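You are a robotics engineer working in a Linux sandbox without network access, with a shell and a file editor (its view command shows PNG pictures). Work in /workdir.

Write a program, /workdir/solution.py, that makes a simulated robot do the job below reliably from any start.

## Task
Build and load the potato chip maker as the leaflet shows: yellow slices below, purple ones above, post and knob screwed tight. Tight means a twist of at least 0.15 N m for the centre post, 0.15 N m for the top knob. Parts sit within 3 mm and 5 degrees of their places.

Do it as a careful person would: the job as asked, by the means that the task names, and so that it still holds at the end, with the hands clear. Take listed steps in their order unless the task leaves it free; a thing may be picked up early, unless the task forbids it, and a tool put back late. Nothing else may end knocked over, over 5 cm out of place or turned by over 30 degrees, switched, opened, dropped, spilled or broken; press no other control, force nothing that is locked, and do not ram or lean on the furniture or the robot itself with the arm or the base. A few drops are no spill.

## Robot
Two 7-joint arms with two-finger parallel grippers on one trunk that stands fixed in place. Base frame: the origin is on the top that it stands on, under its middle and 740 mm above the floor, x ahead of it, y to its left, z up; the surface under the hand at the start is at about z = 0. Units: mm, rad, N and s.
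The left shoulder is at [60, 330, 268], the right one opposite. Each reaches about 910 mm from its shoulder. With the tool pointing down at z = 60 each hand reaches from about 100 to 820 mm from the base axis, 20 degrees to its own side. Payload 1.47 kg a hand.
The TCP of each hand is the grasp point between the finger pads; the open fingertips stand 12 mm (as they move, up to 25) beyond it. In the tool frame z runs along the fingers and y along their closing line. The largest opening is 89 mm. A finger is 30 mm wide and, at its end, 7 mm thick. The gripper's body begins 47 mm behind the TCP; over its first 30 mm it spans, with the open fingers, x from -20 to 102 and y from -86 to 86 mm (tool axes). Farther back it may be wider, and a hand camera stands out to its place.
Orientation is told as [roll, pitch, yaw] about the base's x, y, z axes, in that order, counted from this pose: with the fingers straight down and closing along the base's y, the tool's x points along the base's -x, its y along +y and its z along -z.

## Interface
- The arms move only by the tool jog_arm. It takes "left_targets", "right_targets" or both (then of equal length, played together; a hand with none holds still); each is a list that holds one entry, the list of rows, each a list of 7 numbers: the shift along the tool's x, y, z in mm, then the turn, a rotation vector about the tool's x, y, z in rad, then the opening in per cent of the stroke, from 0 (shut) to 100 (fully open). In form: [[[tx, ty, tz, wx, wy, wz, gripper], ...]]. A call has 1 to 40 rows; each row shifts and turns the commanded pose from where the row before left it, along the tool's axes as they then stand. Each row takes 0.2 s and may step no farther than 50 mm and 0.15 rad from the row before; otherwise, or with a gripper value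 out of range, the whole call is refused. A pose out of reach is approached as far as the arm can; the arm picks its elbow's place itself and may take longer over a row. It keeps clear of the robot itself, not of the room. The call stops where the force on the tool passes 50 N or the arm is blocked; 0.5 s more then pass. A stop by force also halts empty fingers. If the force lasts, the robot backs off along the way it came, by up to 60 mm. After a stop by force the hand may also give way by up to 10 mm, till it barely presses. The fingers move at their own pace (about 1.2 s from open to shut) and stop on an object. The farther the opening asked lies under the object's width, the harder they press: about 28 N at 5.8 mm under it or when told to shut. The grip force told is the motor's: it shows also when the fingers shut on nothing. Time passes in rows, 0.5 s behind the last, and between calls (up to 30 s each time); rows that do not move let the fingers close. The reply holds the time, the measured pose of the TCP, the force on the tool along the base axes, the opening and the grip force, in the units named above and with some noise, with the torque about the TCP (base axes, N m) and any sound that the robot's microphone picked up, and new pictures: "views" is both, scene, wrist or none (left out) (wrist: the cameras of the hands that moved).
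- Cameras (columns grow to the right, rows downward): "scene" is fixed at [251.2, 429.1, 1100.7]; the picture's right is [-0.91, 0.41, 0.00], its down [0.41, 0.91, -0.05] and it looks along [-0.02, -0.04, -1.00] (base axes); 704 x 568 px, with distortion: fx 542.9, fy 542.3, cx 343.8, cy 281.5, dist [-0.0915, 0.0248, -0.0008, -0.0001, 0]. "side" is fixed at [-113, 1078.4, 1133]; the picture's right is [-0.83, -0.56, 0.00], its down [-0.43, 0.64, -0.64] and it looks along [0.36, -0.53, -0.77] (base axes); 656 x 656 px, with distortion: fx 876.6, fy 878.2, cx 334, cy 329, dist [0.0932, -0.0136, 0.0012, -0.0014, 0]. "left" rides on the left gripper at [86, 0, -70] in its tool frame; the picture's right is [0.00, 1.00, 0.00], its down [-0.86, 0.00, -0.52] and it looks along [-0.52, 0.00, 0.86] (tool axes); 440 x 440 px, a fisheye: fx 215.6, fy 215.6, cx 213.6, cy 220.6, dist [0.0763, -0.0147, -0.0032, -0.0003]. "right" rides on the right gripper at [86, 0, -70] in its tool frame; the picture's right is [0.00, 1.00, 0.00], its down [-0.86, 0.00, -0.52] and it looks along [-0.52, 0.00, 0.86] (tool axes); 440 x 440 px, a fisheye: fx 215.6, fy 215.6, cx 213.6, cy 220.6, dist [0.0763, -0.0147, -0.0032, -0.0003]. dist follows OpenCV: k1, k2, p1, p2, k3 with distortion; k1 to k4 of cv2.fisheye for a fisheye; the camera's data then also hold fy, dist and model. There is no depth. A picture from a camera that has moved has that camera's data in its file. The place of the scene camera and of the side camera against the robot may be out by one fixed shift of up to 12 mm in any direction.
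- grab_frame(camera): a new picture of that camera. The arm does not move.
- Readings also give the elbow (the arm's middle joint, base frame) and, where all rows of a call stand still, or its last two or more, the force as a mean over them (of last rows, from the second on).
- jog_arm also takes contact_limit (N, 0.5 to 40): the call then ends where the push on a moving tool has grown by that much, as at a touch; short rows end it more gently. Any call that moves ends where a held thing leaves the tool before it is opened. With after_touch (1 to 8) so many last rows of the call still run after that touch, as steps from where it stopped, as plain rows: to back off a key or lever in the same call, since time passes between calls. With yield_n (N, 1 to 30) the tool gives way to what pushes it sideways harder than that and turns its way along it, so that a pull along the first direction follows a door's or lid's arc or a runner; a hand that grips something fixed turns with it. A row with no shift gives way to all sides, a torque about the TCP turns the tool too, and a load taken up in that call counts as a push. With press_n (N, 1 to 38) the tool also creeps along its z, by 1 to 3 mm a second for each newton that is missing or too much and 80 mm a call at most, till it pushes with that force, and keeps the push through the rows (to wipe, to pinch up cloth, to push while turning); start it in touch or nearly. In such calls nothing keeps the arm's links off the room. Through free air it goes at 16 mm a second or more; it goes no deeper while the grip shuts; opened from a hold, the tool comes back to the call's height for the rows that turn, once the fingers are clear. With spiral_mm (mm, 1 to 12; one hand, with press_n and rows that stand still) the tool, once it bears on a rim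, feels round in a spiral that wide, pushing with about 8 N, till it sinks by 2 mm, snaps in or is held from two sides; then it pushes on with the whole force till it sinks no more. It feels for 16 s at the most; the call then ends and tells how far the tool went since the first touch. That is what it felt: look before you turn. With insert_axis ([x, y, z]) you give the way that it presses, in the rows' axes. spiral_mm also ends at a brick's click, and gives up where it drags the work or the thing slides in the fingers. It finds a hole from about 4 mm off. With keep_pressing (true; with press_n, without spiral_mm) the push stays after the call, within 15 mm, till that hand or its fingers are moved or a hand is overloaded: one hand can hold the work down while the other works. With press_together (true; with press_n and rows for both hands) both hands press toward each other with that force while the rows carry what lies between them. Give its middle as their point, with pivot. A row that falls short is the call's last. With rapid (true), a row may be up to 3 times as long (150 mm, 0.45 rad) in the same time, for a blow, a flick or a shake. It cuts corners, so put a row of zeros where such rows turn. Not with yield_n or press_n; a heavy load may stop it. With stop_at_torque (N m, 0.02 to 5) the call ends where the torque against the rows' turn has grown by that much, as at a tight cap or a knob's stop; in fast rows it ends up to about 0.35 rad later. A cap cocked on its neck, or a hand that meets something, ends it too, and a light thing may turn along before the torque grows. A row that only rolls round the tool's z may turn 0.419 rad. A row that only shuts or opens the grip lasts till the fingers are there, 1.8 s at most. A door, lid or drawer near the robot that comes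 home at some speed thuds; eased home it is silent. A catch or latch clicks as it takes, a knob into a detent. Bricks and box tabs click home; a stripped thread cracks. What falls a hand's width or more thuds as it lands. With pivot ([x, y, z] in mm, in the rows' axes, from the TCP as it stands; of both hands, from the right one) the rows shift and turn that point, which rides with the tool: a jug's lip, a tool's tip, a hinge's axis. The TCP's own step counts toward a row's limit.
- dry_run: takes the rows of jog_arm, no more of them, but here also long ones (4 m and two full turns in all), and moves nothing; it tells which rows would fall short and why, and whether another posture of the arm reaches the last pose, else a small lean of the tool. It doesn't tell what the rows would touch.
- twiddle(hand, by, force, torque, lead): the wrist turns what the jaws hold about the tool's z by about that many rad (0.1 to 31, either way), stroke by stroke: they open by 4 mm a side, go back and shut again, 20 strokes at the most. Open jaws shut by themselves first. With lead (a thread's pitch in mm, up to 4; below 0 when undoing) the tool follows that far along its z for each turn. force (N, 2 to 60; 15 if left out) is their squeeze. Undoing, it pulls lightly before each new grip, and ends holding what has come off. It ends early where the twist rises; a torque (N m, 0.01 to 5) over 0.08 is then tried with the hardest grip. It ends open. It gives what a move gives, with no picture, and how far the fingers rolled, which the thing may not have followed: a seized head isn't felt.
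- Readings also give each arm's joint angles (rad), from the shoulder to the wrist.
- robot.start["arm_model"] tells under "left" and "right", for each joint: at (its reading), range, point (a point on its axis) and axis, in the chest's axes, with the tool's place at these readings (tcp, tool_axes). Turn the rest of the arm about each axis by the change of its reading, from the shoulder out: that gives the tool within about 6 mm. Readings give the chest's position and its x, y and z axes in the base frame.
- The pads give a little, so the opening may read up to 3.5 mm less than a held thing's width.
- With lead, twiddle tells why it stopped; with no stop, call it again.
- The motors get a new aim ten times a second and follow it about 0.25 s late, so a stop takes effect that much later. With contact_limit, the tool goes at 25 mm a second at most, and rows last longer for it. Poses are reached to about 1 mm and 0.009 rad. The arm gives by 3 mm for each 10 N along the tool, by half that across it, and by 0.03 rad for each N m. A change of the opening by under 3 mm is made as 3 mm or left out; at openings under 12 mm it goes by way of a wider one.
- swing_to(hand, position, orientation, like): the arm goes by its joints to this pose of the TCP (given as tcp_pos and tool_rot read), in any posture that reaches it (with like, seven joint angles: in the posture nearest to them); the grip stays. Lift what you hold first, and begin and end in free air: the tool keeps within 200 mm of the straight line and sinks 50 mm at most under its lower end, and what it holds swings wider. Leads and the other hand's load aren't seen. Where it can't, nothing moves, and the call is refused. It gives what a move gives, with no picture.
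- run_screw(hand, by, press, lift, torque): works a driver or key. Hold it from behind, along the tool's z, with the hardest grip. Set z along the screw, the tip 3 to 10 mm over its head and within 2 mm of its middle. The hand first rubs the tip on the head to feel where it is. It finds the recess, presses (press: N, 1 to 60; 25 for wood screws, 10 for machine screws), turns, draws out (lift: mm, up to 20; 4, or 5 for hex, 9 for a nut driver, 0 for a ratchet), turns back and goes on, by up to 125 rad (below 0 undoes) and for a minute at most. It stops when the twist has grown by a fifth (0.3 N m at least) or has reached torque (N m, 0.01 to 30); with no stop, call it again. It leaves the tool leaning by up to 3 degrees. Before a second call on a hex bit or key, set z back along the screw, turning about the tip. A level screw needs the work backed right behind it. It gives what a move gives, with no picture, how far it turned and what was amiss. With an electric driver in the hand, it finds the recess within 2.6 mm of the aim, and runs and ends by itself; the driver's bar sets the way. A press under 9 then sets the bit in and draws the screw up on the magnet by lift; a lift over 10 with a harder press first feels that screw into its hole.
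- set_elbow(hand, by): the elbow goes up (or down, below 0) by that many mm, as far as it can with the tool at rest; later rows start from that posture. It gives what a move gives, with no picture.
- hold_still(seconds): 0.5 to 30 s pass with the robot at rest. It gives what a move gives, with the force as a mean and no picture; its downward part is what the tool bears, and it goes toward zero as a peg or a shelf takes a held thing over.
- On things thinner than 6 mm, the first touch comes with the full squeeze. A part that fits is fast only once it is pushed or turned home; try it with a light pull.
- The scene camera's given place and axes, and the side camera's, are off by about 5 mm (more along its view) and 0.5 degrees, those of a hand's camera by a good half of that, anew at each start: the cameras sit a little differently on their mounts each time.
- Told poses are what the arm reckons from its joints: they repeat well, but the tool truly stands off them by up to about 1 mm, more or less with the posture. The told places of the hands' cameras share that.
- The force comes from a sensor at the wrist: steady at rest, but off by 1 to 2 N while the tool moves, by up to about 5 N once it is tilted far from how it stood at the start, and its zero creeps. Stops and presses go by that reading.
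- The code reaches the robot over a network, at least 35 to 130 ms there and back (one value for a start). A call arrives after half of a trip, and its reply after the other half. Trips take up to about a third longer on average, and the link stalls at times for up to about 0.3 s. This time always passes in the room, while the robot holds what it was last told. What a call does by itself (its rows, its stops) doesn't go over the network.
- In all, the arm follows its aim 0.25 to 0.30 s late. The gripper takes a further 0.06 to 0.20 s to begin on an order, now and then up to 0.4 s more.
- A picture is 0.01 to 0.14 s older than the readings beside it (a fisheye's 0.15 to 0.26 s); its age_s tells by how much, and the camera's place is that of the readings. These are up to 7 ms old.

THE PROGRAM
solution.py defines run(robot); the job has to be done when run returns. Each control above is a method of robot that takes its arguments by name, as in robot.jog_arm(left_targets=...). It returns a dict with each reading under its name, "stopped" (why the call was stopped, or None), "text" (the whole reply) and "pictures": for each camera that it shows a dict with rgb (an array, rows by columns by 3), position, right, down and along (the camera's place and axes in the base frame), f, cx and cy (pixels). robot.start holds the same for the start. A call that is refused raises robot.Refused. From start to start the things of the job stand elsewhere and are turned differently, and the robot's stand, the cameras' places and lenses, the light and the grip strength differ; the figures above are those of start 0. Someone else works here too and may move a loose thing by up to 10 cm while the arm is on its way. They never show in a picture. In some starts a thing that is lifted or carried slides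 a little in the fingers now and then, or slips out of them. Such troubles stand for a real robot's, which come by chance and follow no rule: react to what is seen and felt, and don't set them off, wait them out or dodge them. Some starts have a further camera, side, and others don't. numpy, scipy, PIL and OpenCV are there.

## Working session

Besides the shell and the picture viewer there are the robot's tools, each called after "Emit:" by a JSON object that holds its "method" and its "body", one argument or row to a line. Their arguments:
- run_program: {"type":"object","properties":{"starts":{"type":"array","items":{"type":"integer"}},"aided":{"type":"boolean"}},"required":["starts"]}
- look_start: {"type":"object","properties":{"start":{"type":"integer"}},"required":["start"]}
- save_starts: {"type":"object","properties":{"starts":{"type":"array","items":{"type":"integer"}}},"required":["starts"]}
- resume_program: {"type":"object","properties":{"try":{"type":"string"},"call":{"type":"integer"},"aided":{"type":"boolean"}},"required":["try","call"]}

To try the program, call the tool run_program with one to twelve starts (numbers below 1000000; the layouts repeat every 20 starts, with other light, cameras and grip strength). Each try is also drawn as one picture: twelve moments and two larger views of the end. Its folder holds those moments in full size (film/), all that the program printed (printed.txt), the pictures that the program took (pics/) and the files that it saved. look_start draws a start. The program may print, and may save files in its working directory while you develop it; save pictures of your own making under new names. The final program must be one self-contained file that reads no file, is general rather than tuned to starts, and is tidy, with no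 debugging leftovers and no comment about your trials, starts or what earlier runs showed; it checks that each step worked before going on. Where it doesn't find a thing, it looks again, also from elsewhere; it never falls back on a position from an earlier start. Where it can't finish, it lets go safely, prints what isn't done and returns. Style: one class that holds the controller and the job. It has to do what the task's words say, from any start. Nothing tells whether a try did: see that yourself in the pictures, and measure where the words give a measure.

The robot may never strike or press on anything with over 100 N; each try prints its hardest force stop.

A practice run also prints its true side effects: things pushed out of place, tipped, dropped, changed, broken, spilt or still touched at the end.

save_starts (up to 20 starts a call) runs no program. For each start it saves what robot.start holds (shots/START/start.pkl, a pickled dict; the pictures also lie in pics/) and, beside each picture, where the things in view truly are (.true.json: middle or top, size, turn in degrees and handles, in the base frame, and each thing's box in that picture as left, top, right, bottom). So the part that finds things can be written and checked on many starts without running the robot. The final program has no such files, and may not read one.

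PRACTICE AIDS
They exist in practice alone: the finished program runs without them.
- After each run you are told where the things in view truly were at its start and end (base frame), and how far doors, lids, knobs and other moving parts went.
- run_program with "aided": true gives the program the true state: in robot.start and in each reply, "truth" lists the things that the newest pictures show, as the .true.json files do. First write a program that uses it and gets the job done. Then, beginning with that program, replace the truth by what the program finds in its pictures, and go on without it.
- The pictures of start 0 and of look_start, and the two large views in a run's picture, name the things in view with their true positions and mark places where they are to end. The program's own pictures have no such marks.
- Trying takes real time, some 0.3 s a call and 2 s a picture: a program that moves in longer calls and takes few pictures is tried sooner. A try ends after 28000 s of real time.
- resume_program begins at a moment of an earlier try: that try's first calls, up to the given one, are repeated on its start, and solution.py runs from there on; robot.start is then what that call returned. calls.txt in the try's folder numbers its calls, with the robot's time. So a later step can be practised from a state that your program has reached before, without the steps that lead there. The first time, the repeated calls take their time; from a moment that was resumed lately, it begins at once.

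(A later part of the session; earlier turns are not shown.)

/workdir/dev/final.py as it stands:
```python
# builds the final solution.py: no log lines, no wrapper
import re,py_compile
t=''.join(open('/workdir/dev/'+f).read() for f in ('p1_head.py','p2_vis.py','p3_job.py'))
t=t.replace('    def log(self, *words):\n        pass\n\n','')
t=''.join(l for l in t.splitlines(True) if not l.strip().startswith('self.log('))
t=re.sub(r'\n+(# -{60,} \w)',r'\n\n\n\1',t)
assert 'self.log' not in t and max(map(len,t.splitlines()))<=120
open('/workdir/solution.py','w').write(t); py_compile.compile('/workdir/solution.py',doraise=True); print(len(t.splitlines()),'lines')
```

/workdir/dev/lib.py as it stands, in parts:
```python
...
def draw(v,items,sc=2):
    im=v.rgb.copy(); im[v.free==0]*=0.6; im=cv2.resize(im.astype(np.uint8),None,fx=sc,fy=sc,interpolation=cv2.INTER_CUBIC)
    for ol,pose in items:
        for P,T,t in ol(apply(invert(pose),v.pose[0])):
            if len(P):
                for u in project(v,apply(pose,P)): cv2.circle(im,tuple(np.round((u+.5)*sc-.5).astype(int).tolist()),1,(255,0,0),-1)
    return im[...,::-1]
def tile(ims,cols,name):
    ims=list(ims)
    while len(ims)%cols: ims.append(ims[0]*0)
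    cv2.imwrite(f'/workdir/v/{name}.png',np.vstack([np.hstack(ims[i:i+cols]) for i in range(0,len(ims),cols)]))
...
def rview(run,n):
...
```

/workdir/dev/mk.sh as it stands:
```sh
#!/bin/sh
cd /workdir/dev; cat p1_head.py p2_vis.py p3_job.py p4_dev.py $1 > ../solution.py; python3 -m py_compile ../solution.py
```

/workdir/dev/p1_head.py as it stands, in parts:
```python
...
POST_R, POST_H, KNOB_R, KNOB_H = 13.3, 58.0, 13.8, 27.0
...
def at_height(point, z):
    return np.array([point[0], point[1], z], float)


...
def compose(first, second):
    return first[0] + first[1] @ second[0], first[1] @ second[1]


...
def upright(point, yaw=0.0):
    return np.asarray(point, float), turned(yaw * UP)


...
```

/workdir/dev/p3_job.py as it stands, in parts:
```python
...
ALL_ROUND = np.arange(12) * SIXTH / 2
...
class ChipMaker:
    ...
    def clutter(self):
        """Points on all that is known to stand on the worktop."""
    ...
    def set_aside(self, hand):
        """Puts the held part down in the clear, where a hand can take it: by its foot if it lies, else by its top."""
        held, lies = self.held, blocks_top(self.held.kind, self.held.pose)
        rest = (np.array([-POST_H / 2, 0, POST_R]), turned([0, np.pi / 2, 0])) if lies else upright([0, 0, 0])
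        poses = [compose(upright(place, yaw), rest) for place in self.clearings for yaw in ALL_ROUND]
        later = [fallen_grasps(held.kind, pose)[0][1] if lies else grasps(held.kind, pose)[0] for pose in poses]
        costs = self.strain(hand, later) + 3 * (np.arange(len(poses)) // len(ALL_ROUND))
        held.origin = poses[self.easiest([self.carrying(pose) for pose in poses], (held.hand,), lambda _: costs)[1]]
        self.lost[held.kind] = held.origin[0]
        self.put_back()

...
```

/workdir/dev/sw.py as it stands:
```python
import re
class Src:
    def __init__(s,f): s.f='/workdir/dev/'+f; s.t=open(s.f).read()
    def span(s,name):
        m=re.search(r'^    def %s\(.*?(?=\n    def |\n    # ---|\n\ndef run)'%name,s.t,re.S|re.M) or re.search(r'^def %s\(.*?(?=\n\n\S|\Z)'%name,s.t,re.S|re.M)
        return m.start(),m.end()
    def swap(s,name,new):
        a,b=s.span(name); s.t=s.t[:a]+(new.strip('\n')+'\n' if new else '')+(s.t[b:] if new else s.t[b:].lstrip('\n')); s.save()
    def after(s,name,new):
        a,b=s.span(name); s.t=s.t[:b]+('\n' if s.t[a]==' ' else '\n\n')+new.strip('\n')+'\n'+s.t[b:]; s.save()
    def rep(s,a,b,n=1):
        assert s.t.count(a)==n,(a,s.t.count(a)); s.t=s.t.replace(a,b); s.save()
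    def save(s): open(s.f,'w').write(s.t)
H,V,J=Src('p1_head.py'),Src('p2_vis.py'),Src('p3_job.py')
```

Emit:
{"method": "run_program", "body": {
  "starts": [22,28,33,38,45],
  "aided": true
}}

```text
start 22: the program ran to its end; ended at 462 s after 274 calls; force stops 0; side effects: none; picture: runs/071_start22/film.png
truly, at the start (base frame, mm): drip dish middle [326.0, -33.0, 21.0], turned -166.0 degrees; slotted ring middle [243.0, -446.0, 13.0], turned -79.0 degrees; yellow potato slice middle [217.0, 249.0, 28.0], turned -85.0 degrees; yellow potato slice middle [261.0, 252.0, 28.0], turned -85.0 degrees; yellow potato slice middle [305.0, 256.0, 28.0], turned -85.0 degrees; yellow potato slice middle [349.0, 260.0, 28.0], turned -85.0 degrees; yellow potato slice middle [393.0, 263.0, 28.0], turned -85.0 degrees; yellow potato slice middle [436.0, 267.0, 28.0], turned -85.0 degrees; slotted ring middle [373.0, -328.0, 13.0], turned -79.0 degrees; purple potato slice middle [210.0, 328.0, 28.0], turned -85.0 degrees; purple potato slice middle [254.0, 332.0, 28.0], turned -85.0 degrees; purple potato slice middle [298.0, 336.0, 28.0], turned -85.0 degrees; purple potato slice middle [342.0, 339.0, 28.0], turned -85.0 degrees; purple potato slice middle [386.0, 343.0, 28.0], turned -85.0 degrees; purple potato slice middle [430.0, 347.0, 28.0], turned -85.0 degrees; centre post middle [413.0, -453.0, 49.0], turned 101.0 degrees
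truly, at the end (base frame, mm): drip dish middle [326.0, -31.0, 21.0], turned -165.0 degrees; slotted ring middle [326.0, -31.0, 19.0], turned 38.0 degrees; yellow potato slice middle [217.0, 249.0, 28.0], turned -85.0 degrees; yellow potato slice middle [261.0, 252.0, 28.0], turned -85.0 degrees; yellow potato slice middle [305.0, 256.0, 28.0], turned -85.0 degrees; yellow potato slice middle [349.0, 260.0, 28.0], turned -85.0 degrees; yellow potato slice middle [393.0, 263.0, 28.0], turned -85.0 degrees; yellow potato slice middle [436.0, 267.0, 28.0], turned -85.0 degrees; slotted ring middle [326.0, -31.0, 95.0], turned -20.0 degrees; purple potato slice middle [210.0, 328.0, 28.0], turned -85.0 degrees; purple potato slice middle [254.0, 332.0, 28.0], turned -85.0 degrees; purple potato slice middle [298.0, 336.0, 28.0], turned -85.0 degrees; purple potato slice middle [342.0, 339.0, 28.0], turned -85.0 degrees; purple potato slice middle [386.0, 343.0, 28.0], turned -85.0 degrees; purple potato slice middle [430.0, 347.0, 28.0], turned -85.0 degrees; centre post middle [326.0, -31.0, 72.0], turned -176.0 degrees
Setback: the post slipped out of the fingers.
Setback: the knob slipped out of the fingers.
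Setback: the place is out of reach.
Setback: the place is out of reach.
Setback: the place is out of reach.
Setback: the place is out of reach.
Setback: the place is out of reach.
Setback: the place is out of reach.
Setback: the place is out of reach.
Setback: the place is out of reach.
Not done: screwing the top knob tight.

start 28: the program ran to its end; ended at 667 s after 396 calls; force stops 0; side effects: none; picture: runs/071_start28/film.png
truly, at the start (base frame, mm): drip dish middle [330.0, -1.0, 21.0], turned 86.0 degrees; slotted ring middle [234.0, -375.0, 13.0], turned -87.0 degrees; yellow potato slice middle [245.0, 340.0, 28.0], turned -82.0 degrees; yellow potato slice middle [289.0, 346.0, 28.0], turned -82.0 degrees; yellow potato slice middle [332.0, 352.0, 28.0], turned -82.0 degrees; yellow potato slice middle [376.0, 358.0, 28.0], turned -82.0 degrees; yellow potato slice middle [419.0, 364.0, 28.0], turned -82.0 degrees; yellow potato slice middle [463.0, 369.0, 28.0], turned -82.0 degrees; slotted ring middle [380.0, -278.0, 13.0], turned -87.0 degrees; purple potato slice middle [234.0, 419.0, 28.0], turned -82.0 degrees; purple potato slice middle [278.0, 425.0, 28.0], turned -82.0 degrees; purple potato slice middle [321.0, 431.0, 28.0], turned -82.0 degrees; purple potato slice middle [365.0, 437.0, 28.0], turned -82.0 degrees; purple potato slice middle [409.0, 443.0, 28.0], turned -82.0 degrees; purple potato slice middle [452.0, 449.0, 28.0], turned -82.0 degrees; centre post middle [401.0, -407.0, 49.0], turned 93.0 degrees
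truly, at the end (base frame, mm): drip dish middle [329.0, 0.0, 21.0], turned 86.0 degrees; slotted ring middle [330.0, 1.0, 19.0], turned -21.0 degrees; yellow potato slice middle [245.0, 340.0, 28.0], turned -82.0 degrees; yellow potato slice middle [289.0, 346.0, 28.0], turned -82.0 degrees; yellow potato slice middle [332.0, 352.0, 28.0], turned -82.0 degrees; yellow potato slice middle [376.0, 358.0, 28.0], turned -82.0 degrees; yellow potato slice middle [419.0, 364.0, 28.0], turned -82.0 degrees; yellow potato slice middle [463.0, 369.0, 28.0], turned -82.0 degrees; slotted ring middle [329.0, 1.0, 95.0], turned -22.0 degrees; purple potato slice middle [234.0, 419.0, 28.0], turned -82.0 degrees; purple potato slice middle [278.0, 425.0, 28.0], turned -82.0 degrees; purple potato slice middle [321.0, 431.0, 28.0], turned -82.0 degrees; purple potato slice middle [365.0, 437.0, 28.0], turned -82.0 degrees; purple potato slice middle [409.0, 443.0, 28.0], turned -82.0 degrees; purple potato slice middle [452.0, 449.0, 28.0], turned -82.0 degrees; centre post middle [329.0, 0.0, 72.0], turned 146.0 degrees
Setback: the post slipped out of the fingers.
Setback: the knob slipped out of the fingers.

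start 33: the program ran to its end; ended at 711 s after 410 calls; force stops 0; side effects: none; picture: runs/071_start33/film.png
truly, at the start (base frame, mm): drip dish middle [332.0, 117.0, 21.0], turned -17.0 degrees; slotted ring middle [226.0, -305.0, 13.0], turned -91.0 degrees; yellow potato slice middle [230.0, 373.0, 28.0], turned -75.0 degrees; yellow potato slice middle [273.0, 384.0, 28.0], turned -75.0 degrees; yellow potato slice middle [315.0, 395.0, 28.0], turned -75.0 degrees; yellow potato slice middle [358.0, 407.0, 28.0], turned -75.0 degrees; yellow potato slice middle [400.0, 418.0, 28.0], turned -75.0 degrees; yellow potato slice middle [443.0, 429.0, 28.0], turned -75.0 degrees; slotted ring middle [378.0, -218.0, 13.0], turned -91.0 degrees; purple potato slice middle [210.0, 450.0, 28.0], turned -75.0 degrees; purple potato slice middle [252.0, 461.0, 28.0], turned -75.0 degrees; purple potato slice middle [295.0, 473.0, 28.0], turned -75.0 degrees; purple potato slice middle [337.0, 484.0, 28.0], turned -75.0 degrees; purple potato slice middle [380.0, 495.0, 28.0], turned -75.0 degrees; purple potato slice middle [422.0, 507.0, 28.0], turned -75.0 degrees; centre post middle [390.0, -348.0, 49.0], turned 89.0 degrees
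truly, at the end (base frame, mm): drip dish middle [332.0, 116.0, 21.0], turned -17.0 degrees; slotted ring middle [333.0, 116.0, 19.0], turned -67.0 degrees; yellow potato slice middle [230.0, 373.0, 28.0], turned -75.0 degrees; yellow potato slice middle [273.0, 384.0, 28.0], turned -75.0 degrees; yellow potato slice middle [315.0, 395.0, 28.0], turned -75.0 degrees; yellow potato slice middle [358.0, 407.0, 28.0], turned -75.0 degrees; yellow potato slice middle [400.0, 418.0, 28.0], turned -75.0 degrees; yellow potato slice middle [443.0, 429.0, 28.0], turned -75.0 degrees; slotted ring middle [333.0, 116.0, 95.0], turned -66.0 degrees; purple potato slice middle [210.0, 450.0, 28.0], turned -75.0 degrees; purple potato slice middle [252.0, 461.0, 28.0], turned -75.0 degrees; purple potato slice middle [295.0, 473.0, 28.0], turned -75.0 degrees; purple potato slice middle [337.0, 484.0, 28.0], turned -75.0 degrees; purple potato slice middle [380.0, 495.0, 28.0], turned -75.0 degrees; purple potato slice middle [422.0, 507.0, 28.0], turned -75.0 degrees; centre post middle [332.0, 116.0, 72.0], turned 140.0 degrees
Setback: the post slipped out of the fingers.
Setback: the knob slipped out of the fingers.

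start 38: the program ran to its end; ended at 785 s after 452 calls; force stops 0; side effects: none; picture: runs/071_start38/film.png
truly, at the start (base frame, mm): drip dish middle [343.0, 99.0, 21.0], turned 169.0 degrees; slotted ring middle [255.0, -406.0, 13.0], turned -92.0 degrees; yellow potato slice middle [244.0, 330.0, 28.0], turned -86.0 degrees; yellow potato slice middle [288.0, 333.0, 28.0], turned -86.0 degrees; yellow potato slice middle [332.0, 337.0, 28.0], turned -86.0 degrees; yellow potato slice middle [375.0, 340.0, 28.0], turned -86.0 degrees; yellow potato slice middle [419.0, 343.0, 28.0], turned -86.0 degrees; yellow potato slice middle [463.0, 347.0, 28.0], turned -86.0 degrees; slotted ring middle [407.0, -321.0, 13.0], turned -92.0 degrees; purple potato slice middle [238.0, 410.0, 28.0], turned -86.0 degrees; purple potato slice middle [282.0, 413.0, 28.0], turned -86.0 degrees; purple potato slice middle [326.0, 417.0, 28.0], turned -86.0 degrees; purple potato slice middle [369.0, 420.0, 28.0], turned -86.0 degrees; purple potato slice middle [413.0, 423.0, 28.0], turned -86.0 degrees; purple potato slice middle [457.0, 426.0, 28.0], turned -86.0 degrees; centre post middle [418.0, -451.0, 49.0], turned 88.0 degrees
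truly, at the end (base frame, mm): drip dish middle [342.0, 99.0, 21.0], turned 170.0 degrees; slotted ring middle [342.0, 99.0, 19.0], turned -9.0 degrees; yellow potato slice middle [244.0, 330.0, 28.0], turned -86.0 degrees; yellow potato slice middle [288.0, 333.0, 28.0], turned -86.0 degrees; yellow potato slice middle [332.0, 337.0, 28.0], turned -86.0 degrees; yellow potato slice middle [375.0, 340.0, 28.0], turned -86.0 degrees; yellow potato slice middle [419.0, 343.0, 28.0], turned -86.0 degrees; yellow potato slice middle [463.0, 347.0, 28.0], turned -86.0 degrees; slotted ring middle [342.0, 99.0, 95.0], turned -8.0 degrees; purple potato slice middle [238.0, 410.0, 28.0], turned -86.0 degrees; purple potato slice middle [282.0, 413.0, 28.0], turned -86.0 degrees; purple potato slice middle [326.0, 417.0, 28.0], turned -86.0 degrees; purple potato slice middle [369.0, 420.0, 28.0], turned -86.0 degrees; purple potato slice middle [413.0, 423.0, 28.0], turned -86.0 degrees; purple potato slice middle [457.0, 426.0, 28.0], turned -86.0 degrees; centre post middle [342.0, 99.0, 72.0], turned 132.0 degrees
Setback: the post slipped out of the fingers.
Setback: the knob slipped out of the fingers.
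Setback: the knob had to be laid aside for a better grip.
Setback: the knob had to be laid aside for a better grip.

start 45: the program ran to its end; ended at 644 s after 375 calls; force stops 0; side effects: none; picture: runs/071_start45/film.png
truly, at the start (base frame, mm): drip dish middle [281.0, 147.0, 21.0], turned 54.0 degrees; slotted ring middle [234.0, -209.0, 13.0], turned -93.0 degrees; yellow potato slice middle [173.0, 512.0, 28.0], turned -98.0 degrees; yellow potato slice middle [217.0, 506.0, 28.0], turned -98.0 degrees; yellow potato slice middle [260.0, 500.0, 28.0], turned -98.0 degrees; yellow potato slice middle [304.0, 494.0, 28.0], turned -98.0 degrees; yellow potato slice middle [348.0, 488.0, 28.0], turned -98.0 degrees; yellow potato slice middle [391.0, 482.0, 28.0], turned -98.0 degrees; slotted ring middle [390.0, -128.0, 13.0], turned -93.0 degrees; purple potato slice middle [184.0, 591.0, 28.0], turned -98.0 degrees; purple potato slice middle [228.0, 585.0, 28.0], turned -98.0 degrees; purple potato slice middle [271.0, 579.0, 28.0], turned -98.0 degrees; purple potato slice middle [315.0, 573.0, 28.0], turned -98.0 degrees; purple potato slice middle [358.0, 567.0, 28.0], turned -98.0 degrees; purple potato slice middle [402.0, 561.0, 28.0], turned -98.0 degrees; centre post middle [397.0, -259.0, 49.0], turned 87.0 degrees
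truly, at the end (base frame, mm): drip dish middle [281.0, 147.0, 21.0], turned 55.0 degrees; slotted ring middle [281.0, 147.0, 95.0], turned -68.0 degrees; yellow potato slice middle [173.0, 512.0, 28.0], turned -98.0 degrees; yellow potato slice middle [217.0, 506.0, 28.0], turned -98.0 degrees; yellow potato slice middle [260.0, 500.0, 28.0], turned -98.0 degrees; yellow potato slice middle [304.0, 494.0, 28.0], turned -98.0 degrees; yellow potato slice middle [348.0, 488.0, 28.0], turned -98.0 degrees; yellow potato slice middle [391.0, 482.0, 28.0], turned -98.0 degrees; slotted ring middle [281.0, 147.0, 19.0], turned -67.0 degrees; purple potato slice middle [184.0, 591.0, 28.0], turned -98.0 degrees; purple potato slice middle [228.0, 585.0, 28.0], turned -98.0 degrees; purple potato slice middle [271.0, 579.0, 28.0], turned -98.0 degrees; purple potato slice middle [315.0, 573.0, 28.0], turned -98.0 degrees; purple potato slice middle [358.0, 567.0, 28.0], turned -98.0 degrees; purple potato slice middle [402.0, 561.0, 28.0], turned -98.0 degrees; centre post middle [281.0, 147.0, 72.0], turned -20.0 degrees
Setback: the post slipped out of the fingers.
Setback: the knob slipped out of the fingers.
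```

```bash
cd /workdir; sed -n '/DROP knob/,$p' runs/071_start22/log.txt | cut -c1-250 | head -14; for s in 28 33 38 45; do echo == $s; grep -E 'DROP|stray|\] pick|meet|SETBACK' runs/071_start$s/log.txt | cut -c1-170; done; python3 - <<'EOF'
exec(open('/workdir/dev/lib.py').read())
ns=[int(x[-7:-4]) for x in sorted(glob.glob('/workdir/runs/071_start22/c*.pkl'))][-3:]
tile([draw(rview('071_start22',n),[],1) for n in ns],3,'d22')
EOF
```

```text
[208 332.7] DROP knob 0.1 [ 220.   -292.89  146.1 ]
[209 334.4]   jog_arm {'heard': 'thud'}
[210 336.0] SETBACK the knob slipped out of the fingers
[211 337.4] STEP screw_on knob
[217 348.6] stray knob [ 260.  -278.3    0. ] []
[223 361.6] stray knob [ 300.   -351.74    0.  ] []
[229 374.1] stray knob [ 300.   -191.74    0.  ] []
[235 387.4] stray knob [ 300.   -511.74    0.  ] []
[241 400.1] stray knob [300.   -31.74   0.  ] [(array([132.5, 103.5,  12.7]), 93, 0.83, np.float32(0.77)), (array([138.8,  74.2,  16.7]), 94, 0.83, np.float32(0.77))]
[247 413.4] stray knob [260.   103.46   0.  ] [(array([136.3,  74.5,  15.3]), 91, 1.0, np.float32(0.84))]
[255 429.5] pick left 27.6 2.76 [-0.12 -0.04 -0.46] 0.89 yaw 1.64 slant 0.0
[258 435.4] pick down 0.37 [0.96 0.   4.63] [0.2, -0.4, -0.6]
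[259 436.8] width 27.3 28.1 [-0.3, -0.2, -0.5]
[261 439.0] in hand knob [-0.5  0.   0.3] [-0.   0.4 -0. ] 0.6 1.0
== 28
[56 87.9] DROP post 0.01 [ 400.13 -403.47  124.94]
[58 90.9] SETBACK the post slipped out of the fingers
[66 104.3] stray post [ 399.1 -396.7    0. ] [(array([ 400.2, -400. ,    1.4]), 0, 1.0, np.float32(0.78))]
[66 104.3] stray truth [400.0, -400.0, 49.0] 0 94.0 [4.0, 93.0]
[219 361.6] DROP knob 0.02 [ 215.23 -241.52  179.58]
[221 364.8] SETBACK the knob slipped out of the fingers
[233 384.9] stray knob [ 260.  -235.5    0. ] [(array([ 417.4, -135. ,   26.5]), 179, 1.0, np.float32(0.79))]
[239 397.6] stray knob [ 400.   -134.96    0.  ] [(array([ 416.1, -135.2,   27.1]), 179, 1.0, np.float32(0.79))]
[242 404.3] pick right 27.6 2.76 [-0.21  0.19  0.87] 0.94 yaw 3.14 slant 0.0
[250 414.6] pick down 1.01 [0.36 0.02 3.99] [-0.3, -0.7, 0.6]
[268 439.6] meet 1.57 [-0.34 -0.56 -0.04] [0.759, 0.061, -0.03, 2.29, 2.131, 1.079, -2.496] [-0.33, -0.131, -0.126, 2.517, 1.208, 1.871, 0.7] 
== 33
[69 114.5] DROP post 0.0 [ 390.99 -347.06  149.64]
[71 117.6] SETBACK the post slipped out of the fingers
[78 130.7] stray post [ 390.5 -346.9    0. ] [(array([ 389.4, -345.3,    3.4]), 1, 1.0, np.float32(0.77))]
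[78 130.7] stray truth [389.0, -348.0, 49.0] 0 88.0 [4.0, 93.0]
[233 391.0] DROP knob 0.0 [ 213.2  -174.09  155.5 ]
[235 394.1] SETBACK the knob slipped out of the fingers
[247 414.1] stray knob [ 260.  -175.6    0. ] [(array([354.8, -34.2,  12.8]), 84, 1.0, np.float32(0.82))]
[253 427.9] stray knob [354.81 -34.17   0.  ] [(array([353.8, -35.3,  12.5]), 87, 1.0, np.float32(0.85))]
[256 436.6] pick right 27.6 2.76 [ 0.54  0.07 -0.56] 0.88 yaw 2.04 slant 0.0
[262 445.7] pick down -0.81 [-0.25  0.43  5.81] [0.3, 0.3, 0.4]
[276 465.4] meet -0.76 [-0.23 -0.27 -0.57] [0.785, 0.005, 0.105, 2.021, 0.806, 0.646, 1.918] [-0.279, -0.527, 0.112, 2.353, 0.801, 1.52, 1.26] 
== 38
[61 94.2] DROP post 0.12 [ 408.14 -384.78  200.  ]
[63 98.1] SETBACK the post slipped out of the fingers
[69 109.7] stray post [ 400.  -365.4    0. ] [(array([ 483.1, -352.1,   26.6]), 92, 1.0, np.float32(0.87))]
[69 109.7] stray truth [471.0, -309.0, 24.0] 92 -170.0 [6.0, 43.0]
[72 118.1] pick right 26.6 2.66 [ 0.05  0.03 -0.  ] 0.85 yaw 1.84 slant 0.0
[80 128.5] pick down 2.25 [-1.35 -0.02  2.75] [-0.5, 0.0, 0.9]
[95 151.3] meet -0.81 [-0.8   0.26 -0.47] [0.632, 0.009, 0.269, 2.0, 0.857, 0.634, 1.892] [-0.384, -0.513, 0.131, 2.323, 0.831, 1.602, 1.197] 
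[226 381.1] DROP knob 0.04 [ 247.6  -259.52  199.19]
[228 384.3] SETBACK the knob slipped out of the fingers
[239 402.7] stray knob [ 260.  -246.9    0. ] [(array([ 305.1, -259.4,   17.7]), 93, 1.0, np.float32(0.89))]
[242 410.2] pick right 27.6 2.76 [-0.1   0.28  1.24] 0.88 yaw 2.31 slant 0.0
[245 416.6] pick down 1.0 [-0.05 -0.1   4.  ] [0.1, 0.5, -0.4]
[255 434.6] SETBACK the knob had to be laid aside for a better grip
[263 447.2] stray knob [ 400.   -381.77    0.  ] [(array([ 420.2, -448.7,   17.1]), 90, 1.0, np.float32(0.91))]
[266 455.6] pick right 27.6 2.76 [0.38 0.11 1.11] 0.96 yaw 1.06 slant 0.0
[274 465.9] pick down 0.36 [ 0.22 -0.09  4.64] [0.6, 0.3, -0.3]
[284 487.3] SETBACK the knob had to be laid aside for a better grip
[292 502.1] stray knob [ 400.   -381.77    0.  ] [(array([ 404.8, -475.1,   17.9]), 93, 1.0, np.float32(0.92))]
[295 510.3] pick right 27.6 2.76 [0.26 0.06 0.68] 0.97 yaw 1.03 slant 0.0
[304 521.3] pick down 3.28 [-0.1  -0.09  1.72] [0.6, 0.0, 0.3]
[318 541.9] meet -0.82 [ 0.15  0.69 -0.71] [0.702, -0.019, 0.182, 2.059, 0.922, 0.625, 1.81] [-0.316, -0.527, 0.113, 2.381, 0.848, 1.532, 1.211] 
== 45
[56 88.4] DROP post 0.05 [ 390.87 -237.52  151.5 ]
[58 91.7] SETBACK the post slipped out of the fingers
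[65 104.6] stray post [ 385.7 -222.3    0. ] [(array([ 392.4, -221.3,   11.9]), 90, 1.0, np.float32(0.88))]
[65 104.6] stray truth [409.0, -180.0, 18.0] 90 159.0 [1.0, 35.0]
[68 114.5] pick right 26.6 2.66 [0.19 0.21 1.48] 0.9 yaw 1.19 slant 0.0
[73 122.3] pick down -0.36 [-0.24 -0.04  5.36] [0.1, -0.1, 0.6]
[89 143.6] meet -0.78 [ 0.75 -0.07  0.4 ] [0.667, 0.023, 0.241, 1.988, 0.819, 0.634, 1.925] [-0.374, -0.51, 0.134, 2.311, 0.81, 1.599, 1.213] 
[233 386.9] DROP knob 0.01 [228.64 -75.88 149.65]
[235 389.9] SETBACK the knob slipped out of the fingers
[242 403.3] stray knob [260.  -70.7   0. ] [(array([226.8, -74. ,  -0.7]), 0, 1.0, np.float32(0.89))]
```

View /workdir/v/d22.png

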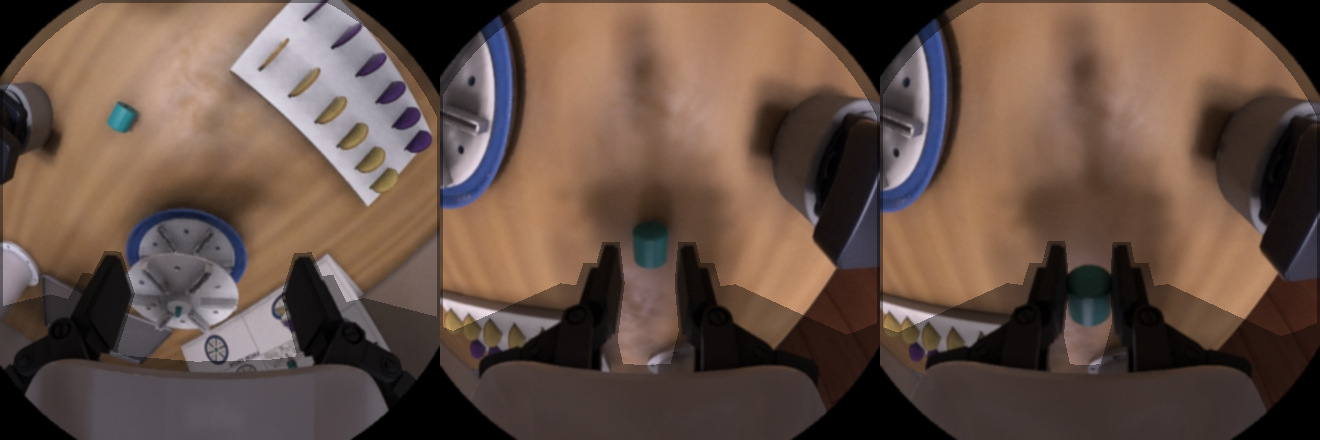

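```bash
cd /workdir/dev; cat > e73.py <<'EOF'
from sw import *
J.rep('''        poses = [compose(upright(place, yaw), rest) for place in self.clearings for yaw in ALL_ROUND]
''','''        clear = np.linalg.norm((self.clutter() - held.origin[0])[:, :2], axis=1).min() > POST_H
        places = self.clearings + [at_height(held.origin[0], 0)] * int(clear)
        poses = [compose(upright(place, yaw), rest) for place in places for yaw in ALL_ROUND]
''')
EOF
python3 e73.py; ls ../runs/071_start22/s*.pkl | tail -6; sed -n '/^\[261/,$p' ../runs/071_start22/log.txt | head -8 | cut -c1-150; python3 - <<'EOF'
import pickle,base64,glob
f=[x for x in sorted(glob.glob('/workdir/runs/071_start22/s*.pkl')) if int(x[-7:-4])>=261][0]; print(f)
open('/workdir/dev/_r22.py','w').write('''
import base64
def dev_hook(job):
    job.__dict__.update(pickle.loads(base64.b64decode(%r)))
    plan=job.plan(); job.plan=lambda:plan[7:8]
'''%base64.b64encode(open(f,'rb').read()))
EOF
./mk.sh _r22.py; sed -n 258,265p ../runs/071_start22/calls.txt
```

```text
../runs/071_start22/s211.pkl
../runs/071_start22/s262.pkl
../runs/071_start22/s263.pkl
../runs/071_start22/s264.pkl
../runs/071_start22/s270.pkl
../runs/071_start22/s274.pkl
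[261 439.0] in hand knob [-0.5  0.   0.3] [-0.   0.4 -0. ] 0.6 1.0
[261 439.0] SETBACK the place is out of reach
[262 440.6] STEP screw_on knob
[262 440.6] SETBACK the place is out of reach
[263 442.2] STEP screw_on knob
[263 442.2] SETBACK the place is out of reach
[264 443.7] STEP screw_on knob
[264 443.7] SETBACK the place is out of reach
/workdir/runs/071_start22/s262.pkl
258 435.4 s jog_arm
259 436.8 s jog_arm
260 438.2 s jog_arm
261 439.0 s jog_arm
262 440.6 s jog_arm
263 442.2 s jog_arm
264 443.7 s jog_arm
265 446.0 s swing_to
```

Emit:
{"method": "resume_program", "body": {
  "try": "071_start22",
  "call": 262,
  "aided": true
}}

```text
start 22: the program ran to its end; ended at 772 s after 191 calls; force stops 0; side effects: none; picture: runs/072_start22/film.png
truly, at the start (base frame, mm): drip dish middle [326.0, -33.0, 21.0], turned -166.0 degrees; slotted ring middle [243.0, -446.0, 13.0], turned -79.0 degrees; yellow potato slice middle [217.0, 249.0, 28.0], turned -85.0 degrees; yellow potato slice middle [261.0, 252.0, 28.0], turned -85.0 degrees; yellow potato slice middle [305.0, 256.0, 28.0], turned -85.0 degrees; yellow potato slice middle [349.0, 260.0, 28.0], turned -85.0 degrees; yellow potato slice middle [393.0, 263.0, 28.0], turned -85.0 degrees; yellow potato slice middle [436.0, 267.0, 28.0], turned -85.0 degrees; slotted ring middle [373.0, -328.0, 13.0], turned -79.0 degrees; purple potato slice middle [210.0, 328.0, 28.0], turned -85.0 degrees; purple potato slice middle [254.0, 332.0, 28.0], turned -85.0 degrees; purple potato slice middle [298.0, 336.0, 28.0], turned -85.0 degrees; purple potato slice middle [342.0, 339.0, 28.0], turned -85.0 degrees; purple potato slice middle [386.0, 343.0, 28.0], turned -85.0 degrees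; purple potato slice middle [430.0, 347.0, 28.0], turned -85.0 degrees; centre post middle [413.0, -453.0, 49.0], turned 101.0 degrees
truly, at the end (base frame, mm): drip dish middle [325.0, -31.0, 21.0], turned -165.0 degrees; slotted ring middle [325.0, -31.0, 19.0], turned 38.0 degrees; yellow potato slice middle [217.0, 249.0, 28.0], turned -85.0 degrees; yellow potato slice middle [261.0, 252.0, 28.0], turned -85.0 degrees; yellow potato slice middle [305.0, 256.0, 28.0], turned -85.0 degrees; yellow potato slice middle [349.0, 260.0, 28.0], turned -85.0 degrees; yellow potato slice middle [393.0, 263.0, 28.0], turned -85.0 degrees; yellow potato slice middle [436.0, 267.0, 28.0], turned -85.0 degrees; slotted ring middle [325.0, -31.0, 95.0], turned -22.0 degrees; purple potato slice middle [210.0, 328.0, 28.0], turned -85.0 degrees; purple potato slice middle [254.0, 332.0, 28.0], turned -85.0 degrees; purple potato slice middle [298.0, 336.0, 28.0], turned -85.0 degrees; purple potato slice middle [342.0, 339.0, 28.0], turned -85.0 degrees; purple potato slice middle [386.0, 343.0, 28.0], turned -85.0 degrees; purple potato slice middle [430.0, 347.0, 28.0], turned -85.0 degrees; centre post middle [325.0, -31.0, 72.0], turned -179.0 degrees
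Setback: the knob had to be laid aside for a better grip.
Setback: the fingers missed the knob.
```

```bash
cd /workdir; grep -E 'DROP|stray|\] pick|meet|SETBACK|stands|slip on' $(ls -d runs/*_start22 | tail -1)/log.txt | cut -c1-190
```

```text
[7 455.2] SETBACK the knob had to be laid aside for a better grip
[15 466.9] stray knob [260.    88.95   0.  ] [(array([161.5,  90.7,  15.4]), 88, 1.0, np.float32(0.85))]
[18 471.9] pick left 27.6 2.76 [-0.23  0.21 -1.08] 0.94 yaw -2.61 slant 0.0
[21 477.9] pick down 0.06 [0.32 0.21 4.94] [-0.9, -0.5, -0.4]
[22 479.4] SETBACK the fingers missed the knob
[30 493.6] stray knob [260.    90.68   0.  ] [(array([ 97.6, 122.1,  16.1]), 90, 1.0, np.float32(0.78))]
[36 506.6] stray knob [260.   122.09   0.  ] [(array([ 98.6, 122.5,  16.9]), 89, 1.0, np.float32(0.79))]
[39 512.5] pick left 27.6 2.76 [-2.15  0.25 -2.91] 0.84 yaw 1.83 slant 0.25
[49 523.9] pick down -0.06 [1.02 0.07 4.96] [-0.8, -0.6, -0.6]
[63 545.5] meet -0.9 [-0.28  0.08  0.16] [-0.162, -0.49, -0.005, 2.452, 0.892, 1.457, 1.162] [0.787, -0.072, 0.063, 2.103, 1.054, 0.641, 1.698] 
[82 574.7] slip on knob -0.6 [ 0.76 -0.7   0.61] [0.2, 0.5, 0.6]
[92 590.7] stands [323.76 -29.38 108.68] 1.0 0.9
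[187 766.3] stands [323.97 -32.25 102.38] 1.0 0.88
```

```bash
cd /workdir; python3 dev/final.py && cp solution.py dev/final_v5.py; python3 -m pyflakes solution.py 2>&1 | head; grep -n -i -E "open\(|pickle|truth|print\(" solution.py; diff dev/final_v4.py solution.py
```

```text
1669 lines
python3.13: No module named pyflakes
1636:                print(f"Setback: {trouble}.")
1665:                print(f"Not done: {', '.join(name for name, _, _ in steps)}.")
743,744c743
<             spots = itertools.product({"post": (12, POST_H - 2), "knob": (-5, KNOB_H + 5)}[kind], (1, -1))
<             across = unit(np.cross(UP, top))
---
>             across, ends = unit(np.cross(UP, top)), {"post": (12, POST_H - 2), "knob": (-5, KNOB_H + 5)}[kind]
746c745,746
<             tools = [(apply(pose, z * UP), closing_along(side * across, lean)) for z, side in spots for lean in leans]
---
>             tools = [(apply(pose, end * UP), closing_along(side * turned(roll * top) @ across, lean))
>                      for end, side, roll, lean in itertools.product(ends, (1, -1), leans, leans)]
947c947
<         costs = np.array([self.strain(hand, poses) + extra(hand) for hand in hands])
---
>         costs = np.array([self.strain(hand, poses) + extra(hand) if poses else np.inf for hand in hands])
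1254a1255,1284
>     def slide_clear(self, colour, middle):
>         """Slides a lying slice under a leaning fingertip to where the fingers can point straight down at it."""
>         def ground(way):
>             return max(clutter[np.linalg.norm((clutter - middle - way)[:, :2], axis=1) < 15, 2], default=0.0)
> 
>         def level(way):
>             spots = [*np.linspace(0 * way, way, 12), *(way + 20 * heading(ALL_ROUND))]
>             return 150 < (middle + way)[0] < 450 and np.ptp([ground(spot) for spot in spots]) < 1
> 
>         clutter, corner = self.clutter(), np.array([FINGER_HALF - 3, 0, 0])
>         ways = [way for length in (40, 70, 100, 150, 200) for way in length * heading(ALL_ROUND) if level(way)]
>         ends = [(middle + way + 20 * UP, tool_axes(np.pi)) for way in ways]
>         hand, index = self.easiest(ends, extra=lambda _: [flat(way) / 100 for way in ways])
>         way, tools = ways[index], []
>         for yaw, lean in itertools.product(ALL_ROUND, (-0.45, -0.3, -0.15, 0.15, 0.3, 0.45)):
>             tools.append(compose((middle, tool_axes(yaw, lean)), upright(np.sign(lean) * corner - tip_length(0) * UP)))
>         blocked = [any(in_the_way((tool[0] + part * way + 3 * UP, tool[1]), 0, clutter) for part in (0, 0.5, 1))
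>                    for tool in tools]
>         arrival = self.strain(hand, [(position + way, axes) for position, axes in tools])
>         tool = tools[self.easiest(tools, (hand,), lambda _: np.where(blocked, np.inf, arrival))[1]]
>         self.opening[hand] = 0.0
>         self.go(hand, raised(tool, 30))
>         self.settle(hand, raised(tool, 12))
>         if self.feel(hand, raised(tool, -6), 2, 1.0) > 14:
>             raise RuntimeError("the fingers met something on their way to the slice")
>         here = self.tool(hand)
>         self.jog(hand, [[0] * 6] * 4 + self.steps(hand, (here[0] + way, here[1]), 5.0), press_n=2)
>         self.lost[colour] = middle + way
>         self.rise(hand, 30)
> 
1259c1289,1290
<             awkward = 2 * (thing[1][:, 2] @ tool[1][:, 0] > 0.3)
---
>             edge_on = width == 2 * SLICE_R and abs(unit(apply(tool, CAMERA) - thing[0]) @ thing[1][:, 1]) < 0.3
>             awkward = 2 * (thing[1][:, 2] @ tool[1][:, 0] > 0.3) + 5 * edge_on
1271c1302,1303
<         options = fallen_grasps(kind, raised(pose, max(ground + SLICE_T / 2 - pose[0][2], 0)))
---
>         pose = raised(pose, max(ground + SLICE_T / 2 - pose[0][2], 0))
>         options = fallen_grasps(kind, pose)
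1273c1305,1310
<         hand, index = self.easiest([tool for _, tool, _ in options], extra=lambda one: costs + detours(one))
---
>         try:
>             hand, index = self.easiest([tool for _, tool, _ in options], extra=lambda one: costs + detours(one))
>         except RuntimeError:
>             if kind in COLOURS and abs(pose[1][2, 1]) > 0.8:
>                 self.slide_clear(kind, pose[0])
>             raise
1325c1362,1364
<         poses = [compose(upright(place, yaw), rest) for place in self.clearings for yaw in ALL_ROUND]
---
>         clear = np.linalg.norm((self.clutter() - held.origin[0])[:, :2], axis=1).min() > POST_H
>         places = self.clearings + [at_height(held.origin[0], 0)] * int(clear)
>         poses = [compose(upright(place, yaw), rest) for place in places for yaw in ALL_ROUND]
1497c1536
<             elif stocked >= empty or stocked and self.tries > 2:
---
>             elif stocked >= empty or stocked and self.tries in (3, 5, 7):  # the others may hem a fallen one in
```

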